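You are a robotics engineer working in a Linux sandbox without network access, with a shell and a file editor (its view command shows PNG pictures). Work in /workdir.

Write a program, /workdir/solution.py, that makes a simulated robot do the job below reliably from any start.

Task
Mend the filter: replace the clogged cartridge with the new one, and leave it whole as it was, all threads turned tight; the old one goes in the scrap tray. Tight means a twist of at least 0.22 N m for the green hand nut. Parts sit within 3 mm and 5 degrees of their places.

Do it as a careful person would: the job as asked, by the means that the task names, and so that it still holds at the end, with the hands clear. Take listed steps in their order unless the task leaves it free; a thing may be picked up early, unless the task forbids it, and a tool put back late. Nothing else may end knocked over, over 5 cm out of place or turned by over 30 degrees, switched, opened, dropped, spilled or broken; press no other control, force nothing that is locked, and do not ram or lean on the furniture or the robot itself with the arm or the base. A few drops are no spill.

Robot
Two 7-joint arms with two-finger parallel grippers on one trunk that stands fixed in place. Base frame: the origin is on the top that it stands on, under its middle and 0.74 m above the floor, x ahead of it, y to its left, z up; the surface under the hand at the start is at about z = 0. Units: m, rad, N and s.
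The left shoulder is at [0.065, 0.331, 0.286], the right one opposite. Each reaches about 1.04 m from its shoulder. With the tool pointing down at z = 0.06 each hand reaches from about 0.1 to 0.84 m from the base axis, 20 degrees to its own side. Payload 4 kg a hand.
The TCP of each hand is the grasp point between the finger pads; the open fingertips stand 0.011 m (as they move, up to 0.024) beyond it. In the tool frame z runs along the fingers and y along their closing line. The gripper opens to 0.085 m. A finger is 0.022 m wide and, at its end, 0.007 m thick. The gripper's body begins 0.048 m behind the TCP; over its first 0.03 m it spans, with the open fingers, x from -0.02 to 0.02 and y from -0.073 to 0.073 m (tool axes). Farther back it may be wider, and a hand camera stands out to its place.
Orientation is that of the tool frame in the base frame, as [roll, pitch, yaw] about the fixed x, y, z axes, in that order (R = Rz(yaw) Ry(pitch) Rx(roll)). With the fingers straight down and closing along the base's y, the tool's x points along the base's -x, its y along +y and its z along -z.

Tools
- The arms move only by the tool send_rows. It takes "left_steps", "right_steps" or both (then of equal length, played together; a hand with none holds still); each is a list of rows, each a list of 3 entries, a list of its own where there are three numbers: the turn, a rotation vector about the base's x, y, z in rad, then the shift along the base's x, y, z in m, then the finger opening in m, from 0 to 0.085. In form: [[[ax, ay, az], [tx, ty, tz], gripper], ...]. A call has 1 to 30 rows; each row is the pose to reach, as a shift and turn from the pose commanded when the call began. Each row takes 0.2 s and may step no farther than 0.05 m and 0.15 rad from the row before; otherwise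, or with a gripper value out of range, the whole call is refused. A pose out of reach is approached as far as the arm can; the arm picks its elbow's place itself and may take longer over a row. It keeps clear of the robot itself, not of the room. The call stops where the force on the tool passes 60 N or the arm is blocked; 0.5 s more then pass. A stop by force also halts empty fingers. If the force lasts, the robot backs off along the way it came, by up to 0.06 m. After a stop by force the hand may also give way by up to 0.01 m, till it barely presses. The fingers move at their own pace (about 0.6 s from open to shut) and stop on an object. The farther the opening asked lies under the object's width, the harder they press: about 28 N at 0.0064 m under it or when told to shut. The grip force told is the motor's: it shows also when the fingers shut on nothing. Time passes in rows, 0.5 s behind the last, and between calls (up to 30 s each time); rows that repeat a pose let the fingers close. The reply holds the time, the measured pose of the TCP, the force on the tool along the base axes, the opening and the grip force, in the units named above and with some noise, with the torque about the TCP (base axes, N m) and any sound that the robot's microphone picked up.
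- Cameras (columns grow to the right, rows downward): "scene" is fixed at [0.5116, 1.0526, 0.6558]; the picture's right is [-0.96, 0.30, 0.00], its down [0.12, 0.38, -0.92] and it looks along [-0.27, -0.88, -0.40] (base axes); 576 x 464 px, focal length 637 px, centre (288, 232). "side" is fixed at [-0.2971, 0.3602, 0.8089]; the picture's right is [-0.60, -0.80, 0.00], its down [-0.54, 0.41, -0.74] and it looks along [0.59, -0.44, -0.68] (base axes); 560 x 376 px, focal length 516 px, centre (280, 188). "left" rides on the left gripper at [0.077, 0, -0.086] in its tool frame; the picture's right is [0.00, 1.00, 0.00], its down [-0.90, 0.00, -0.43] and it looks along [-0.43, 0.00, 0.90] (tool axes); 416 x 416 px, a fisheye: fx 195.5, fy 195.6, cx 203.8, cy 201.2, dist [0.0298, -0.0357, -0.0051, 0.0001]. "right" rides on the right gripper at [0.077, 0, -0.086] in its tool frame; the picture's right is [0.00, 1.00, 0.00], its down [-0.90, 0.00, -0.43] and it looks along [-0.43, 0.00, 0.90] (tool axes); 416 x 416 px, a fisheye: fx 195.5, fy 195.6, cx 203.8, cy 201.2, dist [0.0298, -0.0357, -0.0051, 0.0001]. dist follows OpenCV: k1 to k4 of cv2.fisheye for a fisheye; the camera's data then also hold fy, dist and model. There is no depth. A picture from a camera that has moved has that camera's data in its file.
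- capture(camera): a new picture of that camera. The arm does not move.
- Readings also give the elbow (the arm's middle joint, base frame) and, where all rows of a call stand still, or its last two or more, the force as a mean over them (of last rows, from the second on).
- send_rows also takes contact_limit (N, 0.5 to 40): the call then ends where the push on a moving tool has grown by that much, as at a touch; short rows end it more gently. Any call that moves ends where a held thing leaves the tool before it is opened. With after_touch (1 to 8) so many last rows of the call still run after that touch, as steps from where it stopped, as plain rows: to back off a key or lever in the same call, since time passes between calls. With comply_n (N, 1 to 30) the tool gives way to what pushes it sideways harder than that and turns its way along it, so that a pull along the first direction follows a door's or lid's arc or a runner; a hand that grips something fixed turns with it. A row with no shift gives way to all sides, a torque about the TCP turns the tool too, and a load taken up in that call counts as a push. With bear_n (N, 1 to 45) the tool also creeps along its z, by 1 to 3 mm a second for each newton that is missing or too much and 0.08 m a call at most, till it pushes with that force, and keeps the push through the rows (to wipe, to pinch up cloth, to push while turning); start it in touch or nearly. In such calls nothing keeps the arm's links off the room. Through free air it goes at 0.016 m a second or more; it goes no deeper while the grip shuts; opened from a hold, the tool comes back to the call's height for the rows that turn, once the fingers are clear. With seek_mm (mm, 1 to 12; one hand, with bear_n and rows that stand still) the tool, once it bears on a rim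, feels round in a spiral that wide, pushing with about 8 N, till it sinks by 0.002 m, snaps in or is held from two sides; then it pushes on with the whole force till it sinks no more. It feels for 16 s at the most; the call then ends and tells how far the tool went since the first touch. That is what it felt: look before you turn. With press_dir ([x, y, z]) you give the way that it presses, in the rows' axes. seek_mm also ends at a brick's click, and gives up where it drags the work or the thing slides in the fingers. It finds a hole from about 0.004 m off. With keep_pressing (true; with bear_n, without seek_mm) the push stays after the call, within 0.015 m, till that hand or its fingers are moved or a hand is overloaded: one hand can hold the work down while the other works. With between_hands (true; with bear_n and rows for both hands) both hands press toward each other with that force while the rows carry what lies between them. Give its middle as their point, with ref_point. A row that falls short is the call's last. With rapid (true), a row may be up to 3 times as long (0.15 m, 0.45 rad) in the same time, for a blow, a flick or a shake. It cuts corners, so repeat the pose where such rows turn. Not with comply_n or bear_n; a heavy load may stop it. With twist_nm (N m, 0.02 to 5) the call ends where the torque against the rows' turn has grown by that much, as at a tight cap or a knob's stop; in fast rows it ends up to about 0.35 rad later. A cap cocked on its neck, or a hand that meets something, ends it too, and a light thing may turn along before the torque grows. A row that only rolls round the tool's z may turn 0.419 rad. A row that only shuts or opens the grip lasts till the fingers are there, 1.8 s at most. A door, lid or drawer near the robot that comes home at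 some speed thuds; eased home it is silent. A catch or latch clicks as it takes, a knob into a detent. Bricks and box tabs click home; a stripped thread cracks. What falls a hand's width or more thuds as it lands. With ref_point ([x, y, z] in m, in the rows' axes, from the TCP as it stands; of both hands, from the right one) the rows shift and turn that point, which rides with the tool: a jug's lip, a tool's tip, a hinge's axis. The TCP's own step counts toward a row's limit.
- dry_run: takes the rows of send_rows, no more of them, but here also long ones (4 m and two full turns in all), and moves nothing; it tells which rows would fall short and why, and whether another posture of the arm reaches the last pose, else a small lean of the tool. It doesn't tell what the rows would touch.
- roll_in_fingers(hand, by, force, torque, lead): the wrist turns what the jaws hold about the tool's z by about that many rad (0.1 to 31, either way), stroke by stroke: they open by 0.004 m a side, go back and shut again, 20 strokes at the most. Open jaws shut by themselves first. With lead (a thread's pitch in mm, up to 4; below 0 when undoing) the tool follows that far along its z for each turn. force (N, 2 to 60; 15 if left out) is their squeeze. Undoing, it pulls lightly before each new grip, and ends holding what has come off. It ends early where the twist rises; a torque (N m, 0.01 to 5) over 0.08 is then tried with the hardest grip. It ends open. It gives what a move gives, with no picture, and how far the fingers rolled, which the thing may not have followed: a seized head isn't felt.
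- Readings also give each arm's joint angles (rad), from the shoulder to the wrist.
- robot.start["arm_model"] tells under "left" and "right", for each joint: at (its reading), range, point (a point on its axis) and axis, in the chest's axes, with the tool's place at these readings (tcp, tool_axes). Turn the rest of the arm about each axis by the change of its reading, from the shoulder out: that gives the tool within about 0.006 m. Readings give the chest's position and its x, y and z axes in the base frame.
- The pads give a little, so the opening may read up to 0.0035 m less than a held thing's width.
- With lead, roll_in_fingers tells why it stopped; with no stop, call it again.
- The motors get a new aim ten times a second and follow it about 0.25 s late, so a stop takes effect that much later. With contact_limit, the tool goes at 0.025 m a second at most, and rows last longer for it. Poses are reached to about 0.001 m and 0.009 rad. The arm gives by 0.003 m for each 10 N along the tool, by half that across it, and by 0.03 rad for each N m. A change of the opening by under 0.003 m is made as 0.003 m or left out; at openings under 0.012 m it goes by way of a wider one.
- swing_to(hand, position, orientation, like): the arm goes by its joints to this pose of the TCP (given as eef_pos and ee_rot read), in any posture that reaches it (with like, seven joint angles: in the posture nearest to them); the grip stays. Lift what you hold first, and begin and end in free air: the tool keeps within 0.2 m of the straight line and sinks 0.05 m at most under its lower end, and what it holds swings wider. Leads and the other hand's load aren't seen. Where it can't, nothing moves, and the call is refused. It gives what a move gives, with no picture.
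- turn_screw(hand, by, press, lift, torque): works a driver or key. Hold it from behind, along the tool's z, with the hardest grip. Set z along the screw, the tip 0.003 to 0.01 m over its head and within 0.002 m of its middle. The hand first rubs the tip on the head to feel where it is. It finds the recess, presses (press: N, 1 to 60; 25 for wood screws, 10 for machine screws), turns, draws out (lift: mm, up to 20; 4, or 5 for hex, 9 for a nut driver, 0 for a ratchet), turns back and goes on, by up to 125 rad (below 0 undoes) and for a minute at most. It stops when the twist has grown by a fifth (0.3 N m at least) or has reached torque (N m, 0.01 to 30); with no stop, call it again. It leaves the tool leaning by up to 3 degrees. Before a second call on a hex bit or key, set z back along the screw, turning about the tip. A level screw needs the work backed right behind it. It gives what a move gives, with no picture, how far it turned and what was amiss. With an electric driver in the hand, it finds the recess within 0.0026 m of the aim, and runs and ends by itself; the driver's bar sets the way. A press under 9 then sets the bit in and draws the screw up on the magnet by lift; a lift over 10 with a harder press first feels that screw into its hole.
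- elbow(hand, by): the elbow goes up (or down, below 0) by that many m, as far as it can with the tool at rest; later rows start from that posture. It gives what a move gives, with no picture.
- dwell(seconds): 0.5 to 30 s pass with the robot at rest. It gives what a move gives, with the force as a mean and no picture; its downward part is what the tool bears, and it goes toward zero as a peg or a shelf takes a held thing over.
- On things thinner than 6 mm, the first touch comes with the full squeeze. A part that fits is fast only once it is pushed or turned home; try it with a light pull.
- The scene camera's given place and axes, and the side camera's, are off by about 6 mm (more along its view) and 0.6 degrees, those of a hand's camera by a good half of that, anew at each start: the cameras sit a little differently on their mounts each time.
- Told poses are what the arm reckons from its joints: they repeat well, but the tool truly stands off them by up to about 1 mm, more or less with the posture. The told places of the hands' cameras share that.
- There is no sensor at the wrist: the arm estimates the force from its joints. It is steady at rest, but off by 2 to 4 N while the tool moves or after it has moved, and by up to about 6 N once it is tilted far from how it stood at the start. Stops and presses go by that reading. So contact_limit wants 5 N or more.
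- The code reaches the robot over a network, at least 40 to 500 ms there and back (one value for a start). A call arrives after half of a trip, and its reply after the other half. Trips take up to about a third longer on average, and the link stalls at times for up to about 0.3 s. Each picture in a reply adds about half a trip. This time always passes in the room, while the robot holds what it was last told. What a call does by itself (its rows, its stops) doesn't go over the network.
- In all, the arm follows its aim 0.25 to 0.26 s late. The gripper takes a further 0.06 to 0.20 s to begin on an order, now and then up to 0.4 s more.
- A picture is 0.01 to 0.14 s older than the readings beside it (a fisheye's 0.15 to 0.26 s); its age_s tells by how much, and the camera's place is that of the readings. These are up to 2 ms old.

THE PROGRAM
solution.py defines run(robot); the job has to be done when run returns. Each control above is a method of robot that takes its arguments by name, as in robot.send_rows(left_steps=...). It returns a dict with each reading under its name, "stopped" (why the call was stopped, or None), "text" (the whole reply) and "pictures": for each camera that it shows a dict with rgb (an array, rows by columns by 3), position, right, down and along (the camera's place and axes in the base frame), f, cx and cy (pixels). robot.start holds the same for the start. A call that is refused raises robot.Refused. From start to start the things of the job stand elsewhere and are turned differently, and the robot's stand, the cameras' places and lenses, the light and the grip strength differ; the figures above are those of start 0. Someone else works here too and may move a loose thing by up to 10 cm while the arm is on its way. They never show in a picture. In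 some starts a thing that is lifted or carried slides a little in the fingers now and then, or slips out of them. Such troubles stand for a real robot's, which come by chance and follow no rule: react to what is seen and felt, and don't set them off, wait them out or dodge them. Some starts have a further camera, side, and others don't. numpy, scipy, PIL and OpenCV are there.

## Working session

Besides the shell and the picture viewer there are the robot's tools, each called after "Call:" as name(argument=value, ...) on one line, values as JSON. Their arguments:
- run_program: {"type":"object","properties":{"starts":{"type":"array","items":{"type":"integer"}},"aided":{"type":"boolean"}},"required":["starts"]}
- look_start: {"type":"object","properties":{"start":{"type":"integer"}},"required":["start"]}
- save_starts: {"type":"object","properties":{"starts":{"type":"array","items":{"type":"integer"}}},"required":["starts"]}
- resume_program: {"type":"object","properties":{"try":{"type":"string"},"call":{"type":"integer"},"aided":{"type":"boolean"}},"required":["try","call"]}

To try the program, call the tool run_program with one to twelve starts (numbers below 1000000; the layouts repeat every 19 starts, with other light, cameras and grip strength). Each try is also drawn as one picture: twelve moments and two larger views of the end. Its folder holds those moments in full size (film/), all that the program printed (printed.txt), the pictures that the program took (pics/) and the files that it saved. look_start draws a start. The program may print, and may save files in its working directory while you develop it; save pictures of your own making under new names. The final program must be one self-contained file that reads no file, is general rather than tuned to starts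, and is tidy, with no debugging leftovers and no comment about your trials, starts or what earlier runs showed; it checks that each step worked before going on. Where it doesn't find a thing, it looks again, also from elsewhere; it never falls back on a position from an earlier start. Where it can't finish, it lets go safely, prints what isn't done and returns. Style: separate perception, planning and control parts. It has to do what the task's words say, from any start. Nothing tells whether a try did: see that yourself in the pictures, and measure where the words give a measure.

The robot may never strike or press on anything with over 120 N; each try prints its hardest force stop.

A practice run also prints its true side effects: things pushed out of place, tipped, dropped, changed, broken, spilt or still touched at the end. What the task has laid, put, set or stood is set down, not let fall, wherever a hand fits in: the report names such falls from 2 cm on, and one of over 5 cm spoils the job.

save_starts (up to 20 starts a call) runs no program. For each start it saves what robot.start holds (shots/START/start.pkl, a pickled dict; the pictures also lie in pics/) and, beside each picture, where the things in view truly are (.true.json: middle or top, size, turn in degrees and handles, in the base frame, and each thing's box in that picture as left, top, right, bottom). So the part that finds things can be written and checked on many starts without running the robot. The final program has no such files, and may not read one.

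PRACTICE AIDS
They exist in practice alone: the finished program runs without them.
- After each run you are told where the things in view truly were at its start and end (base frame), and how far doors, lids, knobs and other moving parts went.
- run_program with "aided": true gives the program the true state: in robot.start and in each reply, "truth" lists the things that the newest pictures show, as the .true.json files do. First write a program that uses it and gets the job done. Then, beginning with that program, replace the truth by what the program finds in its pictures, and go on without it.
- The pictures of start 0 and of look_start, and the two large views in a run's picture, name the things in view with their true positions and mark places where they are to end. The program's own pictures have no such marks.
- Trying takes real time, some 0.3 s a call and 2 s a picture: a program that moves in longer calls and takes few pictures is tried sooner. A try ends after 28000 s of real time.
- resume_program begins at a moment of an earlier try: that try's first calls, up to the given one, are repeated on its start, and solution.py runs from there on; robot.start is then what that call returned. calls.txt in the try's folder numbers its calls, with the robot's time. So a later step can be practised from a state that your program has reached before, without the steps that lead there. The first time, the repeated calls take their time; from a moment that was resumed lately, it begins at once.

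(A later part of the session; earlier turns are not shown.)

```bash
cd /workdir && cat src/f_job.py
```

```text
# ---------------------------------------------------------------------------------------------
# The job
# ---------------------------------------------------------------------------------------------

FIRST_LOOKS = [(0.26, 0.0), (0.26, 0.15), (0.26, -0.15), (0.4, 0.0), (0.18, 0.0), (0.4, 0.2), (0.4, -0.2)]
STROKE = 4 * LOBE
MOST_STROKES = 16
SQUEEZE = 0.01             # of the opening under a part's width, for the full grip
SPIRAL = [np.zeros(3)] * 2 + [radius * level(2 * math.pi * index / count)
                              for radius, count in ((0.0018, 6), (0.0036, 10)) for index in range(count)]


class Mender:
    """One arm works at a time, while the other is parked."""

    def __init__(self, robot):
        self.arms = {side: Arm(robot, side) for side in SIDES}
        self.arm = self.main = self.bench = None
        unknown = np.zeros(3)
        self.nuts = [Part(f"{which} nut", NUT, "green", unknown, stud=index)
                     for index, which in enumerate(("right", "left"))]
        self.yoke = Part("yoke", YOKE, "blue", unknown)
        self.bell = Part("bell", BELL, "light", unknown)
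        self.old = Part("clogged cartridge", CARTRIDGE, "brown", unknown)
        self.new = Part("new cartridge", CARTRIDGE, "light", unknown, lost=True)

    def steps(self):
        return [("look at the bench", self.survey, None),
                *[(f"take off the {part.name}", self.take_off, part) for part in (*self.nuts, self.yoke, self.bell)],
                ("scrap the clogged cartridge", self.scrap, self.old),
                *[(f"fit the {part.name}", self.fit, part) for part in (self.new, self.bell, self.yoke)],
                *[(f"screw on the {nut.name}", self.screw_on, nut) for nut in self.nuts],
                *[(f"check that the {nut.name} is tight", self.retighten, nut) for nut in self.nuts],
                ("check that the clogged cartridge is in the tray", self.check_scrap, self.old)]

    def persist(self, step, part):
        """Do a step; after a mishap, free the hand and begin it again."""
        for attempts_left in reversed(range(6)):
            try:
                return step(part) if part else step()
            except Trouble as trouble:
                print(f"Trouble: {trouble}.")
                log("TROUBLE", trouble)  # dbg
                self.free_hand()
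                if not attempts_left:
                    raise

    def free_hand(self):
        """Set down whatever is held, open the fingers, and rise."""
        arm = self.arm
        with suppress(Trouble):
            if arm and arm.hold:
                self.put_aside()
        with suppress(Trouble):
            if arm and arm.hold:
                arm.feel(arm.pose.at(0.02))
                arm.hold.part.lose(arm.position)
                arm.hold = None
            if arm:
                arm.fingers(min(WIDEST, arm.gap + 0.025))
                arm.move(arm.pose.at(max(arm.position[2], 0.23)))

    def withdraw(self):
        with suppress(Trouble):
            if self.arm:
                self.arm.swing(PARKED)

    # ----- getting about

    def use(self, side):
        arm = self.arms[side]
        if arm is not self.arm:
            for other in self.arms.values():
                if other is not arm:
                    other.swing(PARKED)
            self.arm = None
            arm.swing(READY)
            self.arm = arm
        return arm

    def go(self, options, what, standoff=lambda pose: pose):
        """Go to the standoff of the cheapest option that an arm reaches, and give that option.
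        An arm that reaches none of its best options from where it is starts afresh from its ready posture."""
        options = sorted((option for option in options if option.cost < math.inf), key=lambda option: option.cost)
        for side in dict.fromkeys(option.side for option in options):
            arm, own = self.use(side), [option for option in options if option.side == side]
            best = [option for option in own[:20] if option.cost < own[0].cost + 0.8]
            for index, option in enumerate(best + own[:60]):
                if index == len(best):
                    log("    afresh")  # dbg
                    arm.swing(READY)
                opening = arm.opening if arm.hold else option.opening
                way = self.bench.route(arm.pose, standoff(option.pose), opening, arm.hold)
                if arm.reaches([*way, option.pose]):
                    log("  go", what, side, "cost %.2f" % option.cost, pose_text(option.pose), len(way))  # dbg
                    arm.move(way[0])
                    arm.mind_elbow()
                    arm.opening = opening
                    arm.move(*way[1:], settle=2)
                    return option
        raise Unreachable(f"no hand gets to {what}")

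    def look_at(self, point, height):
        sides = [self.arm.side] if self.arm.hold else SIDES
        options = [replace(option, cost=option.cost + 2 * (side != self.arm.side))
                   for side in sides for option in self.bench.lookouts(side, point, height)]
        self.go(options, "a lookout")
        return self.arm.look()

    # ----- finding things

    def survey(self):
        """Find the filter with each hand's camera and calibrate that on it; then map the bench."""
        studs, views = {}, []
        for side in ("right", "left"):
            studs[side], high = self.study_filter(self.use(side))
            views += high
        centre = studs["left"].mean(0)
        tray = find_tray(views, centre, 0.35)
        self.bench = Bench(studs, TableMap(views, centre), tray or Tray(centre, 0.0))
        self.bench.parts = [*self.nuts, self.yoke, self.bell, self.old, self.new]
        for side, arm in self.arms.items():
            arm.width = self.bench.width[side]
        for part in self.bench.parts[:-1]:
            part.become(self.bench.seat(part, self.arm.side))
        if not tray:
            self.locate_tray()
        self.main = max(SIDES, key=lambda side: apart(shoulder(side), self.bench.tray.centre))
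        self.new.lose(centre)
        for _, guess in guesses(views, self.new, UPRIGHT, self.bench.centre, 0.35)[:1]:
            self.new.become(guess)
        if self.new.lost:
            self.search(self.new)
        log("survey", studs, self.bench.tray, self.main, self.new.centre)  # dbg

    @staticmethod
    def study_filter(arm):
        """Gives the studs' tops, and views of the bench from high up."""
        def view(point, height, yaw, offset=CAMERA_OFFSET):
            goal = Pose.of(arm.side, at_height(point, height) + offset * level(yaw), yaw)
            if not (within_reach(arm.side, goal) and arm.reaches([goal])):
                return []
            arm.move(goal, settle=2)
            return [arm.look()]

        arm.opening, sign = WIDEST, SIDES[arm.side]
        for point in FIRST_LOOKS:
            high = view(point, 0.36, math.pi)
            studs = find_studs(high[0]) if high else None
            if studs is None:
                continue
            centre = studs.mean(0)
            neutral = neutral_yaw(arm.side, centre)
            high += view(centre + [0.06, -0.2 * sign, 0], 0.36, math.pi)
            arm.move(Pose(at_height(centre, 0.36), neutral + 2.2 * sign))
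            close = [seen for turn in (2.2, 0.75, -0.75, -2.2)
                     for seen in view(centre, 0.225, neutral + turn * sign, 0.03)]
            high += view(centre, 0.34, neutral - 2.0 * sign, 0.03)
            calibration = calibrate([high[0], *close, high[-1]], studs)
            if calibration:
                arm.mount, studs = calibration
                for seen in high:
                    seen.set_mount(arm.mount)
                return studs, high
        raise Trouble("the filter is not to be seen")

    def places_to_look(self, near):
        yield at_height(near, 0.0)
        for distance, turn in itertools.product((0.12, 0.27), (0.0, 2.1, -2.1, 1.05, -1.05, math.pi)):
            point = at_height(near, 0.0) + distance * level(turn)
            if point[0] > 0.05 or self.bench.table.room_at(point) > 0.03:
                yield point

    def locate_tray(self):
        for point in self.places_to_look(self.bench.tray.centre):
            with suppress(Unreachable):
                tray = find_tray([self.look_at(point, 0.33)], point, 0.2)
                if tray:
                    self.bench.tray = tray
                    return
        raise Trouble("the scrap tray is not to be seen")

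    def search(self, part):
        """Look for a lost part from above, first where it was last, then round about: on the filter
        and on the table, upright and toppled. Have a close look at the likeliest finds."""
        seat, tried = self.bench.seat(part, self.arm.side), []
        over_seat = at_height(seat.centre, seat.foot + THREAD_LENGTH * (part.shape is NUT))
        for point in self.places_to_look(part.centre):
            with suppress(Unreachable):
                view = self.look_at(point, 0.3)
                found = guesses([view], part, UPRIGHT, over_seat, 0.03) + guesses([view], part, UPRIGHT, point, 0.35)
                if part.shape is not YOKE:
                    found += guesses([view], part, LYING, point, 0.35)
                found = [(share, guess) for share, guess in found if self.bench.in_sight(guess, view.eye)]
                looks = len(tried) + 2
                for share, guess in sorted(found, key=lambda entry: -entry[0]):
                    if len(tried) < looks and not any(np.linalg.norm(guess.centre - other.centre) < 0.01 for other in tried):
                        tried.append(guess)
                        log("  guess %.2f" % share, part_text(guess))  # dbg
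                        if self.inspect(part, guess):
                            return
        raise Trouble(f"the {part.name} is not to be seen")

    def inspect(self, part, guess):
        """Look at a find from two sides; True if it is the part."""
        foot = at_height(guess.centre, max(guess.foot, self.bench.ground(guess.centre)))
        across = 0.055 * level(guess.heading + math.pi / 2)
        with suppress(Unreachable):
            views = [self.look_at(foot + aside, max(0.17, guess.top + 0.07)) for aside in (across, -across)]
            seen = recognise(views, guess.resting(foot, guess.heading, guess.pitch))
            if seen and all(np.linalg.norm(seen.centre - other.centre) > 0.02 for other in self.bench.parts
                            if other.shape is part.shape and not other.lost):
                log("  found", part_text(seen))  # dbg
                part.become(seen)
        return not part.lost

    def sight(self, part):
        """Look whether the part is about where it is thought to be, and note where exactly."""
        seen = measure(self.arm.look(), part)
        log("  sight", part_text(part), "->", seen and part_text(seen))  # dbg
        if seen:
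            part.become(seen)
        else:
            part.lose(part.centre)
        return seen is not None

    # ----- taking and putting

    def approach(self, part):
        """Hover over the part until it is seen to be under the hand; gives the pose to grasp it in.
        A part that cannot be taken as it rests is pushed first."""
        for _ in range(6):
            if part.lost:
                self.search(part)
            options = self.bench.grasps(part, self.main) + self.bench.pushes(part, self.main)
            option = self.go(options, f"the {part.name}", lambda pose: hover_over(part, pose))
            part.become(option.rest)
            if option.push is not None:
                self.push(part, option)
            elif not self.sight(part):
                self.bench.failures.append(option.pose)
            elif apart(part.centre, option.rest.centre) < 0.006:
                turn = 0.0 if part.looks_round else part.heading - option.rest.heading
                return replace(option.pose.shifted(part.centre - option.rest.centre), yaw=option.pose.yaw + turn)
        raise Trouble(f"the {part.name} is not where it was seen")

    def push(self, part, option):
        arm, hover = self.arm, self.arm.pose
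        log("  push", part_text(part), option.push)  # dbg
        self.bench.failures.append(option.pose)
        part.lose(part.centre + option.push)
        if not arm.feel(option.pose, 0.005):
            arm.feel(option.pose.shifted(option.push))
            arm.move(arm.pose.shifted(-0.15 * option.push))
        arm.move(arm.pose.at(hover.position[2]))

    def grip(self, part, grasp):
        arm = self.arm
        arm.move(grasp, settle=1)
        arm.fingers(part.width - SQUEEZE)
        if part.roll:
            part.roll = math.pi / 2 if arm.gap < (YOKE.height + YOKE.width) / 2 else 0.0
        if not arm.holds(part):
            self.miss(part, grasp, "did not close on")

    def miss(self, part, grasp, how):
        self.bench.failures.append(grasp)
        part.lose(part.centre)
        raise Trouble(f"the fingers {how} the {part.name}")

    def close_on(self, part):
        grasp = self.approach(part)
        if self.arm.feel(grasp, 0.005, 8.0):
            if self.arm.position[2] > grasp.position[2] + 0.006:
                self.miss(part, grasp, "met something on their way to")
            grasp = grasp.at(self.arm.position[2] + 0.002)
        self.grip(part, grasp)

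    def pick(self, part):
        """Take the part as it rests, and free it from the filter if it is on it. True if it is then
        held so squarely that it can be fitted."""
        self.close_on(part)
        arm, fitted = self.arm, self.bench.on_filter(part)
        aside = (part.centre + UP * (part.shape.grip - part.half_height) - arm.position) @ arm.axes
        square = fitted or (self.bench.stands_free(part) and abs(arm.pose.lean) < 0.1 and np.all(abs(aside) < 0.004))
        if fitted and part.shape is NUT:
            self.unscrew(part)
        else:
            part.centre = part.centre - aside[1] * at_height(arm.axes[:, 1], 0.0)
            seen = self.seen_in_hand(part) if square else None
            log("  in hand", part_text(part), "->", seen and part_text(seen))  # dbg
            part.become(seen or part)
            arm.hold = Hold.of(part, arm.pose)
        if fitted and arm.feel(arm.pose.shifted(UP * max(0.002, part.shape.entry + 0.005 - part.foot)), 0.005, 15.0):
            arm.hold = None
            part.lose(part.centre)
            raise Trouble(f"the {part.name} sticks")
        return square

    def seen_in_hand(self, part):
        """The top of the bell is too much in the hand's shadow to be measured there."""
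        return None if part.shape is BELL else measure(self.arm.look(), part)

    def pick_upright(self, part):
        """Take the part upright and straight from above; stand it on a better spot first if need be."""
        for _ in range(5):
            if self.pick(part):
                return
            self.put_aside()
        raise Trouble(f"the {part.name} cannot be taken upright")

    def lower(self, pose, past=0.004):
        """Feel down to a pose in which the held part should rest; gives how far short it stopped."""
        self.arm.feel(pose.shifted(-past * UP))
        log("  lower short %.1f" % ((self.arm.position[2] - pose.position[2]) * 1000), self.arm.stopped)  # dbg
        return self.arm.position[2] - pose.position[2]

    def set_down(self, option):
        """Set the held part down from above. False, still holding it, if something is in the way
        or nothing is there to bear it."""
        if self.arm.feel(option.pose.shifted(0.03 * UP), 0.005) or self.lower(option.pose, 0.012) < -0.009:
            return False
        self.let_go(option.rest)
        return True

    def let_go(self, rest):
        """Open the fingers, rise, and see that the part stays as it should."""
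        arm, part = self.arm, self.arm.hold.part
        arm.hold = None
        part.become(rest)
        arm.fingers(opening_for(part))
        arm.move(hover_over(part, arm.pose), settle=2)
        self.sight(part)

    def put_aside(self):
        arm = self.arm
        for _ in range(4):
            option = self.go(self.bench.spots(arm.hold, arm.side), "a free spot",
                             lambda pose: pose.shifted(0.13 * UP))
            if self.set_down(option):
                return
            self.bench.table.rule_out(option.rest.centre, 0.06)
        raise Trouble(f"there is no spot for the {arm.hold.part.name}")

    def insert(self, part, foot):
        """Lower the held part into its seat until its foot is about at this height. Where it lands
        on a rim, try again a little to each side. Gives the part as it then rests."""
        arm = self.arm
        seat = self.bench.seat(part, arm.side)
        yaws = [seat.heading, seat.heading + math.pi] if part.shape.length else self.bench.yaws()
        option = self.go(self.bench.puts(arm.hold, arm.side, at_height(seat.centre, foot), yaws),
                         "the filter", lambda pose: pose.shifted(UP * (part.shape.entry + 0.02 - foot)))
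        arm.feel(option.pose.shifted(UP * (part.shape.entry - foot + 0.002)), 0.005)
        for offset in SPIRAL:
            pose = option.pose.shifted(offset)
            above = arm.position[2] + 0.003
            arm.move(arm.pose.at(above), pose.at(above), settle=1)
            short = self.lower(pose)
            if short < (part.shape.entry - foot) / 3:
                if part.shape is BELL and short > 0.002:
                    self.centre_over_seat(part, seat)
                return option.rest
            seen = self.seen_in_hand(option.rest)
            log("  seated?", part_text(option.rest), "->", seen and part_text(seen))  # dbg
            if seen and apart(seen.centre, seat.centre) < 0.002:
                return option.rest
        raise Trouble(f"the {part.name} does not go into its seat")

    def centre_over_seat(self, part, seat):
        """Grip the part that stands on the rim of its seat from two sides in turn, so that it sinks
        in when it is let go."""
        arm = self.arm
        hold, arm.hold = arm.hold, None
        part.become(seat)
        between_studs = arm.pose.yaw - wrap(arm.pose.yaw - seat.heading, math.pi)
        for turn in (math.pi / 4, -math.pi / 4):
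            arm.fingers(opening_for(part))
            self.grip(part, Pose(at_height(seat.centre, arm.position[2]), between_studs + turn))
        arm.hold = hold

    # ----- turning nuts

    def regrip(self, nut, lobes, foot):
        """Open, turn by so many of the nut's lobes, and grip it again with its foot at this height."""
        arm = self.arm
        nut.become(nut.resting(at_height(self.bench.seat(nut, arm.side).centre, foot)))
        arm.fingers(opening_for(nut))
        arm.roll(lobes * LOBE)
        self.grip(nut, grasp_of(arm.side, nut, arm.pose.yaw))

    def unscrew(self, nut):
        """Turn the gripped nut stroke by stroke until it follows a light pull."""
        arm = self.arm
        end = neutral_yaw(arm.side, nut.centre) + STROKE / 2
        for _ in range(MOST_STROKES):
            hold, turn = Hold.of(nut, arm.pose), end - arm.pose.yaw
            arm.roll(turn)
            height = arm.position[2]
            arm.move(arm.pose.shifted(0.004 * UP), settle=2)
            foot = min(nut.foot + THREAD_PITCH * turn / (2 * math.pi), NUT.seat + THREAD_LENGTH)
            log("  undo rise %.1f gap %.1f" % ((arm.position[2] - height) * 1000, arm.gap * 1000))  # dbg
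            if arm.position[2] > height + 0.0018 and arm.holds(nut):
                nut.become(nut.resting(at_height(nut.centre, foot)))
                arm.hold = hold
                return
            self.regrip(nut, -round(STROKE / LOBE), foot)
        raise Trouble(f"the {nut.name} does not come off")

    def tighten(self, nut):
        """Turn the gripped nut down stroke by stroke, in short steps near its seat. It is tight once
        it stays behind and its lobes force the fingers apart: against the full grip, that takes
        about twice the 0.22 N m that is asked."""
        arm = self.arm
        neutral = neutral_yaw(arm.side, nut.centre)
        for _ in range(MOST_STROKES):
            turn = max(0.0, arm.pose.yaw - neutral + STROKE / 2)
            steps = 1 if nut.foot > NUT.seat + THREAD_PITCH else math.ceil(turn / 0.3)
            narrowest = arm.gap
            for _ in range(steps):
                arm.roll(-turn / steps)
                narrowest = min(narrowest, arm.gap)
                log("  do up", pose_text(arm.pose), "twist %.2f gap %.1f" % (arm.twist, arm.gap * 1000), arm.stopped)  # dbg
                if arm.gap > narrowest + 0.0015:
                    return
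            foot = max(nut.foot - THREAD_PITCH * turn / (2 * math.pi), NUT.seat)
            self.regrip(nut, round((neutral + STROKE / 2 - arm.pose.yaw - 0.3) / LOBE), foot)
        raise Trouble(f"the {nut.name} does not get tight")

    def leave_nut(self, nut):
        """Let go of the tightened nut and see that it is down on the yoke."""
        arm = self.arm
        seat = self.bench.seat(nut, arm.side)
        nut.become(seat)
        arm.fingers(opening_for(nut))
        arm.move(hover_over(nut, arm.pose), settle=2)
        if not self.sight(nut) or apart(nut.centre, seat.centre) > 0.0016:
            raise Trouble(f"the {nut.name} is not seen down on the yoke")

    # ----- the steps

    def take_off(self, part):
        self.pick(part)
        self.put_aside()

    def scrap(self, part):
        try:
            self.pick_upright(part)
        except Unreachable:
            if self.arm.hold or part.lost or not self.bench.tray.holds(part.centre, 0.01):
                raise
            return
        arm, bench = self.arm, self.bench
        for _ in range(3):
            aim = at_height(bench.tray.centre, TRAY_FLOOR)
            option = self.go(bench.puts(arm.hold, arm.side, aim, bench.yaws()), "the tray",
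                             lambda pose: pose.shifted(0.13 * UP))
            tray = find_tray([arm.look()], aim, 0.03)
            log("  tray", bench.tray, tray)  # dbg
            if not tray:
                self.locate_tray()
            elif tray.holds(aim, 0.04) and self.set_down(option):
                return
            else:
                bench.tray = tray
        raise Trouble(f"the {part.name} cannot be set into the tray")

    def check_scrap(self, part):
        self.locate_tray()
        if part.lost or not self.sight(part):
            self.search(part)
        if not self.bench.tray.holds(part.centre, 0.01):
            self.scrap(part)

    def fit(self, part):
        self.pick_upright(part)
        self.let_go(self.insert(part, part.shape.seat))
        if part.lost or apart(part.centre, self.bench.seat(part, self.arm.side).centre) > 0.0025:
            raise Trouble(f"the {part.name} is not seen in its seat")

    def screw_on(self, nut):
        self.pick_upright(nut)
        nut.become(self.insert(nut, NUT.seat + THREAD_LENGTH))
        self.arm.hold = None
        self.tighten(nut)
        self.leave_nut(nut)

    def retighten(self, nut):
        self.close_on(nut)
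        self.tighten(nut)
        self.leave_nut(nut)


def run(robot):
    mender = Mender(robot)
    steps = mender.steps()
    for index, (what, step, part) in enumerate(steps):
        log("STEP", what)  # dbg
        try:
            mender.persist(step, part)
        except Trouble:
            print("Not done: " + "; ".join(what for what, _, _ in steps[index:]) + ".")
            break
    else:
        print("The filter is mended.")
    mender.withdraw()
```

```bash
cd /workdir && cat src/b_shapes.py src/e_control.py
```

```text
# ---------------------------------------------------------------------------------------------
# The things of the job
# ---------------------------------------------------------------------------------------------

@dataclass(frozen=True)
class Shape:
    radius: float          # half its outer width
    height: float          # of its body
    width: float           # finger gap when it is held
    grip: float            # TCP over its foot when it is held upright
    seat: float            # height of its foot when it is fitted
    entry: float           # height of the first thing that its foot has to pass on the way there
    pin: float = 0.0       # how far a pin stands out of its top
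    length: float = 0.0    # 0 for round things


NUT = Shape(radius=0.0176, height=0.026, width=0.0304, grip=0.026, seat=0.152, entry=0.169)
YOKE = Shape(radius=0.013, height=0.012, width=0.026, grip=0.0255, seat=0.140, entry=0.169,
             length=0.140)
BELL = Shape(radius=0.0275, height=0.099, width=0.0545, grip=0.085, seat=0.040, entry=0.136,
             pin=0.022)
CARTRIDGE = Shape(radius=0.0205, height=0.096, width=0.040, grip=0.083, seat=0.040, entry=0.085)

LOBE = math.pi / 3         # from one lobe of a nut to the next
CAP_RADIUS = 0.007         # the pale disc on top of a nut
BOSS_RADIUS, BOSS_HEIGHT = 0.011, 0.008         # the metal foot of a nut
BORE_RADIUS = 0.006        # the hole through a cartridge
PIN_RADIUS = 0.005
STUD_SPACING = 0.112
STUD_TOP = 0.169
PLATE_LENGTH, PLATE_WIDTH, PLATE_TOP = 0.15, 0.1, 0.005      # the filter's base plate
NUT_TOP = NUT.seat + NUT.height
THREAD_PITCH = 0.00125
THREAD_LENGTH = 0.008
TRAY_SIDE, TRAY_RIM, TRAY_FLOOR = 0.135, 0.035, 0.004

UPRIGHT, LYING, UPSIDE_DOWN = 0.0, math.pi / 2, math.pi


@dataclass(eq=False)
class Part:
    """A loose part and how it rests. The heading is that of the yoke's length, of a nut's lobe, or
    of a lying part's top end; the pitch is the angle of its axis from the vertical. Only the yoke
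    has a roll, when it stands more or less on its long edge."""
    name: str
    shape: Shape
    colour: str
    centre: np.ndarray
    heading: float = 0.0
    pitch: float = UPRIGHT
    roll: float = 0.0
    stud: int = None       # the one that a nut belongs on
    lost: bool = False     # then its centre only tells where to begin looking

    @property
    def axis(self):
        return level(self.heading) * math.sin(self.pitch) + UP * math.cos(self.pitch)

    @property
    def axes(self):
        return Rotation.from_euler("ZYX", [self.heading, self.pitch, self.roll]).as_matrix()

    @property
    def line(self):
        """The direction in which it is long."""
        return self.axes[:, 0] if self.shape.length else self.axis

    @property
    def looks_round(self):
        return not self.shape.length and self.pitch in (UPRIGHT, UPSIDE_DOWN)

    @property
    def upright(self):
        return self.pitch == UPRIGHT and not self.roll

    @property
    def width(self):
        return self.shape.height if self.roll else self.shape.width

    @property
    def half_height(self):
        shape = self.shape
        return abs(self.axes[2].round(9)) @ [shape.length or shape.width, shape.width, shape.height] / 2

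    @property
    def foot(self):
        return self.centre[2] - self.half_height

    @property
    def top(self):
        pin = self.shape.pin if self.pitch == UPRIGHT else 0.0
        return self.centre[2] + self.half_height + pin

    def resting(self, place, heading=None, pitch=UPRIGHT):
        """This part with its foot at the given place."""
        part = replace(self, heading=self.heading if heading is None else heading, pitch=pitch, lost=False)
        part.centre = np.asarray(place, float) + UP * part.half_height
        return part

    def flipped(self):
        """This part with its ends swapped."""
        return replace(self, heading=self.heading + math.pi, pitch=math.pi - self.pitch)

    def straightened(self):
        """This part with its pitch from 0 to pi, and its angles rounded where they are near a rest."""
        pitch, roll = wrap(self.pitch), wrap(self.roll, math.pi)
        quarter = round(abs(pitch) / LYING) * LYING
        near = abs(abs(pitch) - quarter) < (0.3 if self.shape is NUT else 0.1)
        return replace(self, heading=self.heading + math.pi * (pitch < 0), pitch=quarter if near else abs(pitch),
                       roll=0.0 if abs(roll) < 0.5 else roll * math.copysign(1, pitch))

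    def become(self, other):
        self.centre, self.lost = other.centre, False
        self.heading, self.pitch, self.roll = other.heading, other.pitch, other.roll

    def lose(self, near):
        self.centre, self.roll, self.lost = at_height(near, self.centre[2]), 0.0, True

    def spheres(self):
        """Rows of x, y, z and radius that roughly fill it."""
        shape = self.shape
        half = shape.length / 2 - shape.radius if shape.length else max(0.0, shape.height / 2 - 0.6 * shape.radius)
        steps = np.linspace(-half, half, 1 + 2 * math.ceil(half / 0.015))
        return np.c_[self.centre + steps[:, None] * self.line, np.full(len(steps), shape.radius)]


@dataclass
class Tray:
    centre: np.ndarray
    heading: float

    def holds(self, point, margin=0.0):
        offset = at_height(point - self.centre, 0.0)
        sides = [abs(offset @ level(self.heading + turn)) for turn in (0, math.pi / 2)]
        return max(sides) < TRAY_SIDE / 2 - margin


# ---------------------------------------------------------------------------------------------
# Control
# ---------------------------------------------------------------------------------------------

LINKS = np.array([UPPER_ARM, FOREARM, WRIST_BEHIND])
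PARKED = (0.05, -0.1, 0.6, 1.65)                # the first, second, fourth and sixth joints
READY = (0.45, 0.05, 1.25, math.pi - 1.3)
TOUCH = 6.0                # N that count as a touch
ROWS_PER_CALL = 20


class Arm:
    """One arm with its hand and camera."""

    def __init__(self, robot, side):
        self.robot, self.side = robot, side
        self.mount = np.zeros(6)
        self.opening = WIDEST
        self.hold = None
        self.width = OWN_WIDTH     # how far to its side there is room for the elbow
        self.read(robot.start)

    def read(self, reply):
        def reading(name):
            return np.array(reply[f"{self.side}_{name}"], float)

        self.position, self.elbow = reading("eef_pos"), reading("elbow")
        self.axes = Rotation.from_euler("xyz", reading("ee_rot")).as_matrix()
        self.gap = float(reading("finger_gap"))
        self.twist = reading("torque")[2]  # dbg
        yaw = math.atan2(-self.axes[0, 1], self.axes[1, 1])
        rough = neutral_yaw(self.side, self.position) - SIDES[self.side] * reading("joint angles")[6]
        self.pose = Pose(self.position, rough + wrap(yaw - rough),
                         math.atan2(-self.axes[:, 2] @ level(yaw), -self.axes[2, 2]))
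        self.stopped = reply.get("stopped")
        note_reply(self, reply)  # dbg

    def call(self, control, **arguments):
        try:
            return getattr(self.robot, control)(**arguments)
        except self.robot.Refused as refusal:
            raise Trouble(f"the {self.side} arm refused a move: {refusal}") from refusal

    def send(self, rows, **limits):
        self.read(self.call("send_rows", **{f"{self.side}_steps": rows}, **limits))
        if self.hold and not self.holds(self.hold.part):
            part, self.hold = self.hold.part, None
            part.lose(self.position)
            raise Trouble(f"the {part.name} slipped out of the fingers")

    def holds(self, part):
        return -0.003 < self.gap - part.width < 0.012

    def rows(self, poses, position, axes):
        return [[Rotation.from_matrix(pose.axes @ axes.T).as_rotvec().tolist(),
                 (pose.position - position).tolist(), self.opening] for pose in poses]

    def follow(self, way, step, settle, **limits):
        """Go through the poses; False where it was stopped or fell short."""
        poses = path([self.pose, *way], step, 0.13) + [way[-1]] * settle
        position, axes = self.position, self.axes
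        for first in range(0, len(poses), ROWS_PER_CALL):
            some = poses[first:first + ROWS_PER_CALL]
            self.send(self.rows(some, position, axes), **limits)
            position, axes = some[-1].position, some[-1].axes
            if self.stopped or np.linalg.norm(self.position - position) > 0.012:
                return False
        return True

    def move(self, *way, settle=0):
        """Go through free air."""
        if not self.follow(way, 0.035, settle):
            raise Trouble(f"the {self.side} arm did not get where it was sent ({self.stopped})")

    def feel(self, goal, step=0.003, limit=TOUCH):
        """Go slowly toward the goal; True if it touched something on the way."""
        return not self.follow([goal], step, 0, contact_limit=limit)

    def reaches(self, way):
        """Whether the arm can go this way, and has room for its elbow."""
        out = max(elbow_out(self.side, pose) for pose in path(way[:1] + way, 0.03, 0.3))
        if out > max(self.width, elbow_out(self.side, self.pose.at(way[0].position[2])) + 0.005):
            return False
        rows = self.rows(path([self.pose, *way], 0.3, 1.0), self.position, self.axes)
        text = self.call("dry_run", **{f"{self.side}_steps": rows})["text"]
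        if "every row is in reach" not in text: log("    dry", text[:200])  # dbg
        return "every row is in reach" in text

    def fingers(self, opening):
        self.opening = opening
        self.send([[[0, 0, 0], [0, 0, 0], opening]] * 2)

    def roll(self, angle):
        """Turn about the vertical."""
        count = max(1, math.ceil(abs(angle) / 0.41))
        self.send([[[0, 0, angle * (row + 1) / count], [0, 0, 0], self.opening] for row in range(count)])

    def look(self):
        return View(self.call("capture", camera=self.side)["pictures"][self.side], self.mount)

    def swing(self, posture):
        """Rise, and go to a posture in which the whole arm stands in one upright plane."""
        if self.position[2] < 0.33:
            self.move(self.pose.at(0.33))
        inward, *bends = posture
        heading, slopes = -SIDES[self.side] * inward, np.cumsum(bends)
        position = shoulder(self.side) + level(heading) * (LINKS @ np.sin(slopes)) + UP * (LINKS @ np.cos(slopes))
        axes = Pose(position, heading + math.pi, math.pi - slopes[-1]).axes
        self.read(self.call("swing_to", hand=self.side, position=position.tolist(),
                            orientation=Rotation.from_matrix(axes).as_euler("xyz").tolist(),
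                            like=[inward, bends[0], 0, bends[1], 0, bends[2], 0]))
        if np.linalg.norm(self.position - position) > 0.03:
            raise Trouble(f"the {self.side} arm could not swing round ({self.stopped})")

    def mind_elbow(self):
        """Bring the elbow back over the arm if it has wandered sideways."""
        wrist = self.position - WRIST_BEHIND * self.axes[:, 2]
        sideways = level(heading_of(wrist - shoulder(self.side)) + math.pi / 2)
        if abs((self.elbow - shoulder(self.side)) @ sideways) > 0.1:
            log("    elbow", self.elbow)  # dbg
            self.read(self.call("elbow", hand=self.side, by=0.2))
```

```bash
cd /workdir && cat src/d_planning.py
```

```text
# ---------------------------------------------------------------------------------------------
# Planning
# ---------------------------------------------------------------------------------------------

SIDES = {"left": 1, "right": -1}
WIDEST = 0.085             # finger opening
CAMERA_OFFSET = 0.077      # of a hand's camera from the tool's axis
CAMERA_BEHIND = 0.086      # the TCP
WRIST_BEHIND = 0.31        # of the wrist from the TCP
UPPER_ARM, FOREARM = 0.4208, 0.3143
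ROLL_RANGE = 2.6           # of the yaw, to either side of the neutral one
STEEPEST = 1.0             # lean of the hand
CARRY_HEIGHTS = (0.135, 0.16, 0.18, 0.2, 0.25, 0.3)      # of the lowest point of hand and load
AMPLE = 0.03               # clearance beyond which more is no better
OWN_REACH, OWN_WIDTH = 0.47, 0.425      # ahead and to each side: the room that the robot takes up anyway


def shoulder(side):
    return np.array([0.06, 0.33 * SIDES[side], 0.286])


def neutral_yaw(side, point):
    """The yaw at which the last joint is in the middle of its range."""
    return heading_of(point - shoulder(side)) + math.pi


@dataclass(frozen=True)
class Pose:
    """A pose of the TCP. The fingers close at right angles to the yaw, the back of the hand
    leans toward the yaw, and the camera stands on the other side. The yaw is not wrapped."""
    position: np.ndarray
    yaw: float
    lean: float = 0.0

    @classmethod
    def of(cls, side, position, yaw, lean=0.0):
        neutral = neutral_yaw(side, position)
        return cls(position, neutral + wrap(yaw - neutral), lean)

    @property
    def axes(self):
        (cos, sin, _), (ahead, up, _) = level(self.yaw), level(self.lean)
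        return np.array([[-cos * ahead, -sin, -cos * up], [-sin * ahead, cos, -sin * up], [up, 0.0, -ahead]])

    def shifted(self, offset):
        return replace(self, position=self.position + offset)

    def at(self, z):
        return replace(self, position=at_height(self.position, z))

    def place(self, spheres):
        """Spheres that are given in the tool's axes, in the base frame."""
        return np.c_[self.position + spheres[:, :3] @ self.axes.T, spheres[:, 3]]


def path(poses, step, turn):
    """Poses from the first (left out) through the others, at most a step and a turn apart."""
    filled = []
    for a, b in zip(poses, poses[1:]):
        count = math.ceil(max(np.linalg.norm(b.position - a.position) / step,
                              math.hypot(b.yaw - a.yaw, b.lean - a.lean) / turn, 1))
        filled += [Pose(a.position + t * (b.position - a.position), a.yaw + t * (b.yaw - a.yaw),
                        a.lean + t * (b.lean - a.lean)) for t in np.arange(1, count + 1) / count]
    return filled


def within_reach(side, pose):
    span = np.linalg.norm(pose.position - WRIST_BEHIND * pose.axes[:, 2] - shoulder(side))
    return 0.24 < span < 0.69 and abs(pose.yaw - neutral_yaw(side, pose.position)) < ROLL_RANGE


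def elbow_out(side, pose):
    """How far to its side the elbow stands, with its bulk and with room for it to wander."""
    wrist = pose.position - WRIST_BEHIND * pose.axes[:, 2] - shoulder(side)
    span, plane = np.linalg.norm(wrist), level(heading_of(wrist))
    bend = math.acos(min(1.0, (UPPER_ARM ** 2 + span ** 2 - FOREARM ** 2) / (2 * UPPER_ARM * span)))
    elbow = shoulder(side) + plane * UPPER_ARM * math.sin(math.acos(wrist[2] / span) - bend)
    return SIDES[side] * elbow[1] + 0.045 + 0.08 * plane[0] ** 2


def finger_reach(opening):
    """How far the fingertips stand beyond the TCP."""
    return 0.024 - 0.013 * (opening / WIDEST) ** 2.5


@cache
def hand_spheres(opening):
    """Rows of x, y, z and radius, in the tool's axes, that roughly fill the hand."""
    spheres = [(0, 0, -0.068, 0.02), (0, 0, -0.11, 0.042), (0, 0, -0.15, 0.042), (-0.03, 0, -0.095, 0.03),
               (0.055, 0, -0.1, 0.028), (0.08, 0, -0.1, 0.028)]
    spheres += [(0, 0, -behind, 0.048) for behind in (0.19, 0.23, 0.27, WRIST_BEHIND)]
    for sign in (1, -1):
        finger = sign * (opening / 2 + 0.004)
        spheres += [(x, finger, finger_reach(opening) - behind, 0.006)
                    for x in (-0.005, 0.005) for behind in (0.006, 0.018)]
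        spheres += [(0, finger + sign * 0.008, -behind, 0.02) for behind in (0.035, 0.055, 0.075)]
        spheres += [(0, finger, -0.012, 0.013), (0.06, sign * 0.025, -0.145, 0.028)]
    return np.array(spheres)


def lowest(spheres):
    return np.min(spheres[:, 2] - spheres[:, 3])


def opening_for(part):
    return part.shape.width + 0.02


def hover_over(part, grasp):
    """The pose from which a part is measured before it is taken."""
    camera = grasp.axes[2] @ [CAMERA_OFFSET, 0.0, -CAMERA_BEHIND]
    return grasp.at(max(part.top + 0.13 - camera, grasp.position[2] + 0.06))


@dataclass
class Hold:
    """How a part sits in the hand, and how it is to be put down: as near to upright as a lean of
    the hand can bring it."""
    part: Part
    offset: np.ndarray     # of its centre, in the tool's axes
    spheres: np.ndarray    # in the tool's axes
    twist: float           # its heading less the hand's yaw
    lean: float            # of the hand when it is put down
    pitch: float           # of the part when it is put down

    @classmethod
    def of(cls, part, grasp):
        spheres = part.spheres()
        spheres[:, :3] = (spheres[:, :3] - grasp.position) @ grasp.axes
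        offset = (part.centre - grasp.position) @ grasp.axes
        sense = math.copysign(1, grasp.lean) if part.looks_round else math.cos(part.heading - grasp.yaw)
        for pitch in (UPRIGHT, LYING) if abs(sense) > 0.95 else ():
            lean = grasp.lean - np.sign(sense) * (part.pitch - pitch)
            hold = cls(part, offset, spheres, math.pi * (sense < 0), lean, pitch)
            put, _ = hold.putting("left", np.zeros(3), 0.0)
            if abs(lean) <= STEEPEST and lowest(put.place(hand_spheres(opening_for(part)))) > 0.001:
                return hold
        return cls(part, offset, spheres, part.heading - grasp.yaw, grasp.lean, part.pitch)

    def putting(self, side, place, yaw):
        """The hand's pose that sets the part's foot on the place, and the part as it then rests."""
        rest = self.part.resting(place, yaw + self.twist, self.pitch)
        position = rest.centre - Pose(place, yaw, self.lean).axes @ self.offset
        return Pose.of(side, position, yaw, self.lean), rest


def grasp_of(side, part, yaw, lean=0.0, along=0.0):
    """The pose in which the fingers close on the part, so far along it from its middle, with their
    tips clear of what it rests on."""
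    point = part.centre + along * part.line
    if part.upright:
        point = at_height(point, part.foot + part.shape.grip)
    grasp = Pose.of(side, point, yaw, lean)
    tips = point[2] - finger_reach(part.width) * math.cos(lean) - 0.011 * abs(math.sin(lean))
    return grasp.shifted(-grasp.axes[:, 2] * max(0.0, part.foot + 0.002 - tips) / math.cos(lean))


def palm_is_clear(part, grasp):
    palm, spheres = grasp.place(hand_spheres(WIDEST)[:6]), part.spheres()
    gaps = np.linalg.norm(palm[:, None, :3] - spheres[:, :3], axis=2) - palm[:, None, 3] - spheres[:, 3]
    return gaps.min() > 0.004


@dataclass
class Option:
    cost: float
    side: str
    pose: Pose
    rest: Part = None      # the part as it rests while the hand is in this pose
    opening: float = None  # of the fingers on the way there, if they are empty
    push: np.ndarray = None      # the way that shut fingers go from there


class Bench:
    """What stands where, and the poses and ways that keep clear of it. Obstacles are upright
    cylinders: rows of x, y, radius and top. Where the table ends, there may be a wall."""

    def __init__(self, studs, table, tray):
        self.studs, self.table, self.tray = studs, table, tray
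        both = np.mean(list(studs.values()), axis=0)
        self.centre, self.heading = at_height(both.mean(0), 0.0), heading_of(both[1] - both[0])
        self.parts = []
        self.failures = []     # poses in which a grasp has failed
        self.width = {side: max(OWN_WIDTH, table.extent([0, sign, 0])) for side, sign in SIDES.items()}
        self.fixed = np.r_[self.robot_stand(), self.filter_base(), self.foreign_things(), self.walls()]

    @staticmethod
    def robot_stand():
        columns = [(*shoulder(side)[:2], 0.05, 0.45) for side in SIDES]
        bracket = [(x, y, 0.015, 0.11) for x in np.arange(0.062, -0.11, -0.015) for y in (-0.014, 0.014)]
        mast = [(x, 0, 0.02, 0.2 - 5 * x) for x in np.arange(-0.1, 0.01, 0.02)]
        return np.array([(0, 0, 0.049, 0.06), *columns, *bracket, *mast])

    def filter_base(self):
        rows = [(0, 0, 0.037, 0.05), (0, 0, BORE_RADIUS, 0.075)]
        for sign in (1, -1):
            rows += [(sign * STUD_SPACING / 2, 0, 0.006, STUD_TOP),
                     (0, sign * 0.045, 0.012, 0.04), (0, sign * 0.062, 0.012, 0.042)]
            rows += [(along, sign * 0.033, 0.018, PLATE_TOP) for along in np.linspace(-0.058, 0.058, 7)]
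        axes = np.array([level(self.heading), level(self.heading + math.pi / 2)])
        rows = np.array(rows)
        return np.c_[(self.centre + rows[:, :2] @ axes)[:, :2], rows[:, 2:]]

    def foreign_things(self):
        places, depths = self.table.grid[::4, ::4], self.table.foreign[::4, ::4]
        shell = (depths > 0) & (depths < 0.14)
        tops = np.where(depths > 0.04, 0.28, 2 * depths + 0.01)
        return np.c_[places[shell][:, :2], np.full(shell.sum(), 0.012), tops[shell]]

    def walls(self):
        """As cylinders that are wide enough to be nearly flat."""
        radius, ahead = 5.0, max(OWN_REACH, self.table.extent([1, 0, 0]))
        return np.array([(ahead + radius, 0.0, radius, 2.0),
                         *[(0.25, sign * (self.width[side] + radius), radius, 2.0) for side, sign in SIDES.items()]])

    def obstacles(self, without=None):
        rim = self.tray.centre + rectangle(TRAY_SIDE, TRAY_SIDE, "red").turned(self.tray.heading).points
        rows = [(*point[:2], 0.007, TRAY_RIM) for point in rim]
        for part in self.parts:
            if part is not without and not part.lost:
                rows += [(x, y, radius, part.foot + 2 * part.half_height) for x, y, _, radius in part.spheres()]
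                rows.append((*part.centre[:2], PIN_RADIUS, part.top))
        return np.r_[self.fixed, rows]

    @staticmethod
    def clearance(spheres, obstacles):
        near = obstacles[np.all(abs(obstacles[:, :2] - spheres[:, :2].mean(0)) - obstacles[:, 2:3]
                                < np.ptp(spheres[:, :2], axis=0) + 0.12, axis=1)]
        aside = np.linalg.norm(spheres[:, None, :2] - near[:, :2], axis=2) - near[:, 2]
        above = spheres[:, None, 2] - near[:, 3]
        gaps = np.hypot(np.maximum(aside, 0), np.maximum(above, 0)) - spheres[:, None, 3]
        return gaps.min(initial=1.0)

    def effort(self, side, pose, opening, obstacles):
        """How awkward a pose is; infinite where it is out of reach or touches something."""
        if not within_reach(side, pose) or elbow_out(side, pose) > self.width[side]:
            return math.inf
        hand = pose.place(hand_spheres(opening))
        gap = self.clearance(hand, obstacles)
        if gap < 0.001 or lowest(hand) < 0.0005:
            return math.inf
        return (0.05 * abs(pose.yaw - neutral_yaw(side, pose.position)) + max(0.0, 1 - gap / AMPLE)
                + 0.3 * max(0.0, 1 - self.clearance(hand[:6], obstacles) / (2 * AMPLE)))

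    def seat(self, part, side):
        """The part as it is when fitted, as this arm's readings place it."""
        studs = self.studs[side]
        place = studs.mean(0) if part.stud is None else studs[part.stud]
        return part.resting(at_height(place, part.shape.seat), heading_of(studs[1] - studs[0]))

    def on_filter(self, part):
        seat = self.seat(part, "left")
        return (not part.lost and part.upright and apart(part.centre, seat.centre) < 0.008
                and part.foot > seat.foot - 0.005)

    def stands_free(self, part):
        """Whether the part stands on the table or in the tray, and touches nothing."""
        return (part.upright and abs(part.foot - self.ground(part.centre)) < 0.001
                and self.clearance(part.spheres(), self.obstacles(part)) > 0)

    def ground(self, point):
        """The height of what a thing at this point rests on."""
        along, across = (abs((point - self.centre) @ level(self.heading + turn)) for turn in (0, math.pi / 2))
        if along < PLATE_LENGTH / 2 and across < PLATE_WIDTH / 2:
            return PLATE_TOP
        return TRAY_FLOOR if self.tray.holds(point) else 0.0

    def in_sight(self, part, eye):
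        """Whether nothing that is known stands between the eye and the part."""
        ray = np.linspace(at_height(part.centre, part.top), eye, 40)
        return self.on_filter(part) or self.clearance(np.c_[ray, np.full(len(ray), 0.002)], self.obstacles()) > 0

    def yaws(self, count=24):
        return self.heading + np.linspace(0, 2 * math.pi, count, endpoint=False)

    def grasps(self, part, preferred):
        """The ways to take the part, also with the fingers less wide and less deep where it is cramped."""
        shape, fitted = part.shape, self.on_filter(part)
        yaws = [part.heading + half + skew for half in (0, math.pi) for skew in ((0,) if fitted else (0, 0.25, -0.25))]
        if part.looks_round or shape is NUT:
            yaws = part.heading + np.linspace(0, 2 * math.pi, 24, endpoint=False)
        leans = (0.0,) if fitted else (0.0, 0.3, -0.3, 0.45, -0.45, 0.6, -0.6, 0.8, -0.8, STEEPEST)
        alongs = (0.0,) if fitted or part.looks_round else (0.004,) if shape is NUT else (0.0, 0.025, -0.025)
        rests = [part, part.flipped()] if shape is CARTRIDGE and not part.looks_round else [part]
        obstacles, options = self.obstacles(part), []
        for rest, yaw, lean, along, side in itertools.product(rests, yaws, leans, alongs, SIDES):
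            for snug in (0.0, 0.005):
                pose, opening = grasp_of(side, rest, yaw, lean, along).shifted(snug * UP), opening_for(part) - 2 * snug
                cost = self.effort(side, pose, opening, obstacles)
                if cost < math.inf and palm_is_clear(rest, pose):
                    cost += self.drawback(rest, pose, along) + 0.8 * (side != preferred) + 4 * bool(snug)
                    options.append(Option(cost, side, pose, replace(rest), opening))
                    break
        return options

    def drawback(self, part, grasp, along):
        """The cost of a grasp after which the part has to be taken again, of one that is askew to
        its sides, and of one like those that have failed."""
        if part.roll:
            cost = 3 + abs(grasp.lean)
        elif part.pitch == UPRIGHT:
            cost = (1 + 4 * abs(grasp.lean) if grasp.lean else 0) + 3 * bool(along)
        else:
            cost = 2 * Hold.of(part, grasp).pitch + 0.3 * abs(abs(grasp.lean) - 0.8)
        if part.shape is NUT or not part.looks_round:
            cost += 1.5 * abs(wrap(grasp.yaw - part.heading, LOBE if part.looks_round else math.pi))
        return cost + 2 * self.failed_like(grasp)

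    def failed_like(self, pose):
        return sum(np.linalg.norm(failed.position - pose.position) < 0.02
                   and np.linalg.norm(failed.axes - pose.axes) < 0.6 for failed in self.failures)

    def pushes(self, part, preferred):
        """The ways to tip the yoke off its edge, and, as a last resort, to push a part out into the open."""
        obstacles, spheres, options = self.obstacles(part), part.spheres(), []
        if part.foot > 0.035:
            return []
        tips = at_height(part.centre, min(part.centre[2] + 0.004, part.foot + 0.02))
        for turn, length in itertools.product(range(4), (0.03, 0.06)):
            ahead = level(part.heading + turn * math.pi / 2)
            gaps = [self.clearance(spheres + [*(share * length * ahead), 0.0], obstacles) for share in (0, 0.5, 1)]
            tipping = part.roll and turn % 2
            if (gaps[1] < min(gaps[0], 0.0) - 0.003 or gaps[2] < min(gaps[0] + 0.005, 0.005 if tipping else AMPLE)
                    or not self.table.is_inside(part.centre + (length + 0.05) * ahead)):
                continue
            behind = np.max(spheres[:, 3] - (spheres[:, :3] - part.centre) @ ahead) + 0.018
            for side, yaw, lean in itertools.product(SIDES, part.heading + np.arange(4) * math.pi / 2, (0, 0.4, -0.4)):
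                pose = Pose.of(side, tips - behind * ahead, yaw, lean)
                pose, push = pose.shifted(-finger_reach(0.0) * pose.axes[:, 2]), (length + 0.008) * ahead
                cost = (self.effort(side, pose, 0.0, self.obstacles()) + self.effort(side, pose.shifted(push), 0.0, obstacles)) / 2
                cost += 7 * (not tipping) + abs(lean) + length - min(gaps[2] / AMPLE, 1.0) + 0.8 * (side != preferred)
                options.append(Option(cost + 2 * self.failed_like(pose), side, pose, replace(part), 0.0, push))
        return options

    def puts(self, hold, side, place, yaws):
        """The ways to set the held part on a place."""
        obstacles, options = self.obstacles(hold.part), []
        for yaw in yaws:
            pose, rest = hold.putting(side, place, yaw)
            options.append(Option(self.effort(side, pose, opening_for(hold.part), obstacles), side, pose, rest))
        return options

    def spots(self, hold, side):
        """The ways to put the held part aside: on bare table, near the filter, away from the other
        things, and where the same hand can take it again straight from above."""
        part, obstacles = hold.part, self.obstacles(hold.part)

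        def free_round(spheres):
            return min(self.clearance(spheres, obstacles), np.min(self.table.room_at(spheres) - spheres[:, 3]))

        def cramp(free):
            return 1.5 * max(0.0, 1 - free / (2 * AMPLE))

        ranked = []
        for place in self.table.grid[self.table.room > 0.03][::11]:
            stretch, way = apart(place, shoulder(side)), apart(place, self.centre)
            if 0.25 < stretch < 0.64 and place[0] > shoulder(side)[0] and not self.tray.holds(place):
                crowding = sum(max(0.0, 1 - apart(place, other.centre) / (0.07 + max(part.shape.height, other.top)))
                               for other in self.parts if other is not part and other.foot < 0.01)
                cost = 2 * way + crowding + 10 * max(0.0, way - 0.33, 0.29 - stretch, stretch - 0.55)
                ranked.append((cost + cramp(free_round(np.array([[*place, 0.03]]))), cost, place))
        options = []
        for _, cost, place in sorted(ranked, key=lambda entry: entry[0]):
            if len(options) > 400:
                break
            for option in self.puts(hold, side, place, self.yaws(8)):
                free = free_round(option.rest.spheres())
                if free > 0.008 and option.cost < math.inf:
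                    option.cost += cost + cramp(free) + min(3.0, self.righting(side, option.rest, obstacles))
                    options.append(option)
        return options

    def righting(self, side, part, obstacles):
        """How awkward it is to take a part that lies, so as to stand it up."""
        if part.pitch != LYING:
            return 0.0
        along = max(0.004, part.shape.height / 2 - 0.025)
        return min(self.effort(side, grasp_of(side, part, part.heading + turn, lean, along), opening_for(part), obstacles)
                   for turn, lean in ((0.0, 0.8), (math.pi, -0.6)))

    def lookouts(self, side, point, height):
        """The ways to have the camera over a point, with the TCP at this height."""
        obstacles = self.obstacles()
        poses = [Pose.of(side, at_height(point + offset * level(yaw), height), yaw)
                 for yaw in self.yaws(12) for offset in (CAMERA_OFFSET, 0.0, 2 * CAMERA_OFFSET)]
        return [Option(self.effort(side, pose, WIDEST, obstacles)
                       + 12 * abs(apart(pose.position, point) - CAMERA_OFFSET), side, pose, opening=WIDEST)
                for pose in poses]

    def route(self, start, goal, opening, hold=None):
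        """Up, across and down to the goal: the lowest of a few such ways that has ample clearance."""
        body = hand_spheres(opening) if hold is None else np.r_[hand_spheres(opening), hold.spheres]
        obstacles = self.obstacles(hold and hold.part)
        hang = max(pose.position[2] - lowest(pose.place(body)) for pose in path([start, start, goal], 1.0, 0.2))
        routes = []
        for height, detour in itertools.product(CARRY_HEIGHTS if hold else CARRY_HEIGHTS[3:], (0.0, 0.08)):
            z = height + hang
            first, last = (pose.at(max(z, pose.position[2])) for pose in (start, goal))
            middle = Pose((first.position + last.position) / 2 + detour * level(0.0),
                          (first.yaw + last.yaw) / 2, (first.lean + last.lean) / 2)
            across = [first, middle, last] if detour else [first, last]
            gap = min(self.clearance(pose.place(body), obstacles) for pose in path(across, 0.03, 0.3))
            routes.append((min(gap, 0.02), [*across, goal]))
            if gap >= 0.02:
                break
        return max(routes, key=lambda route: route[0])[1]
```

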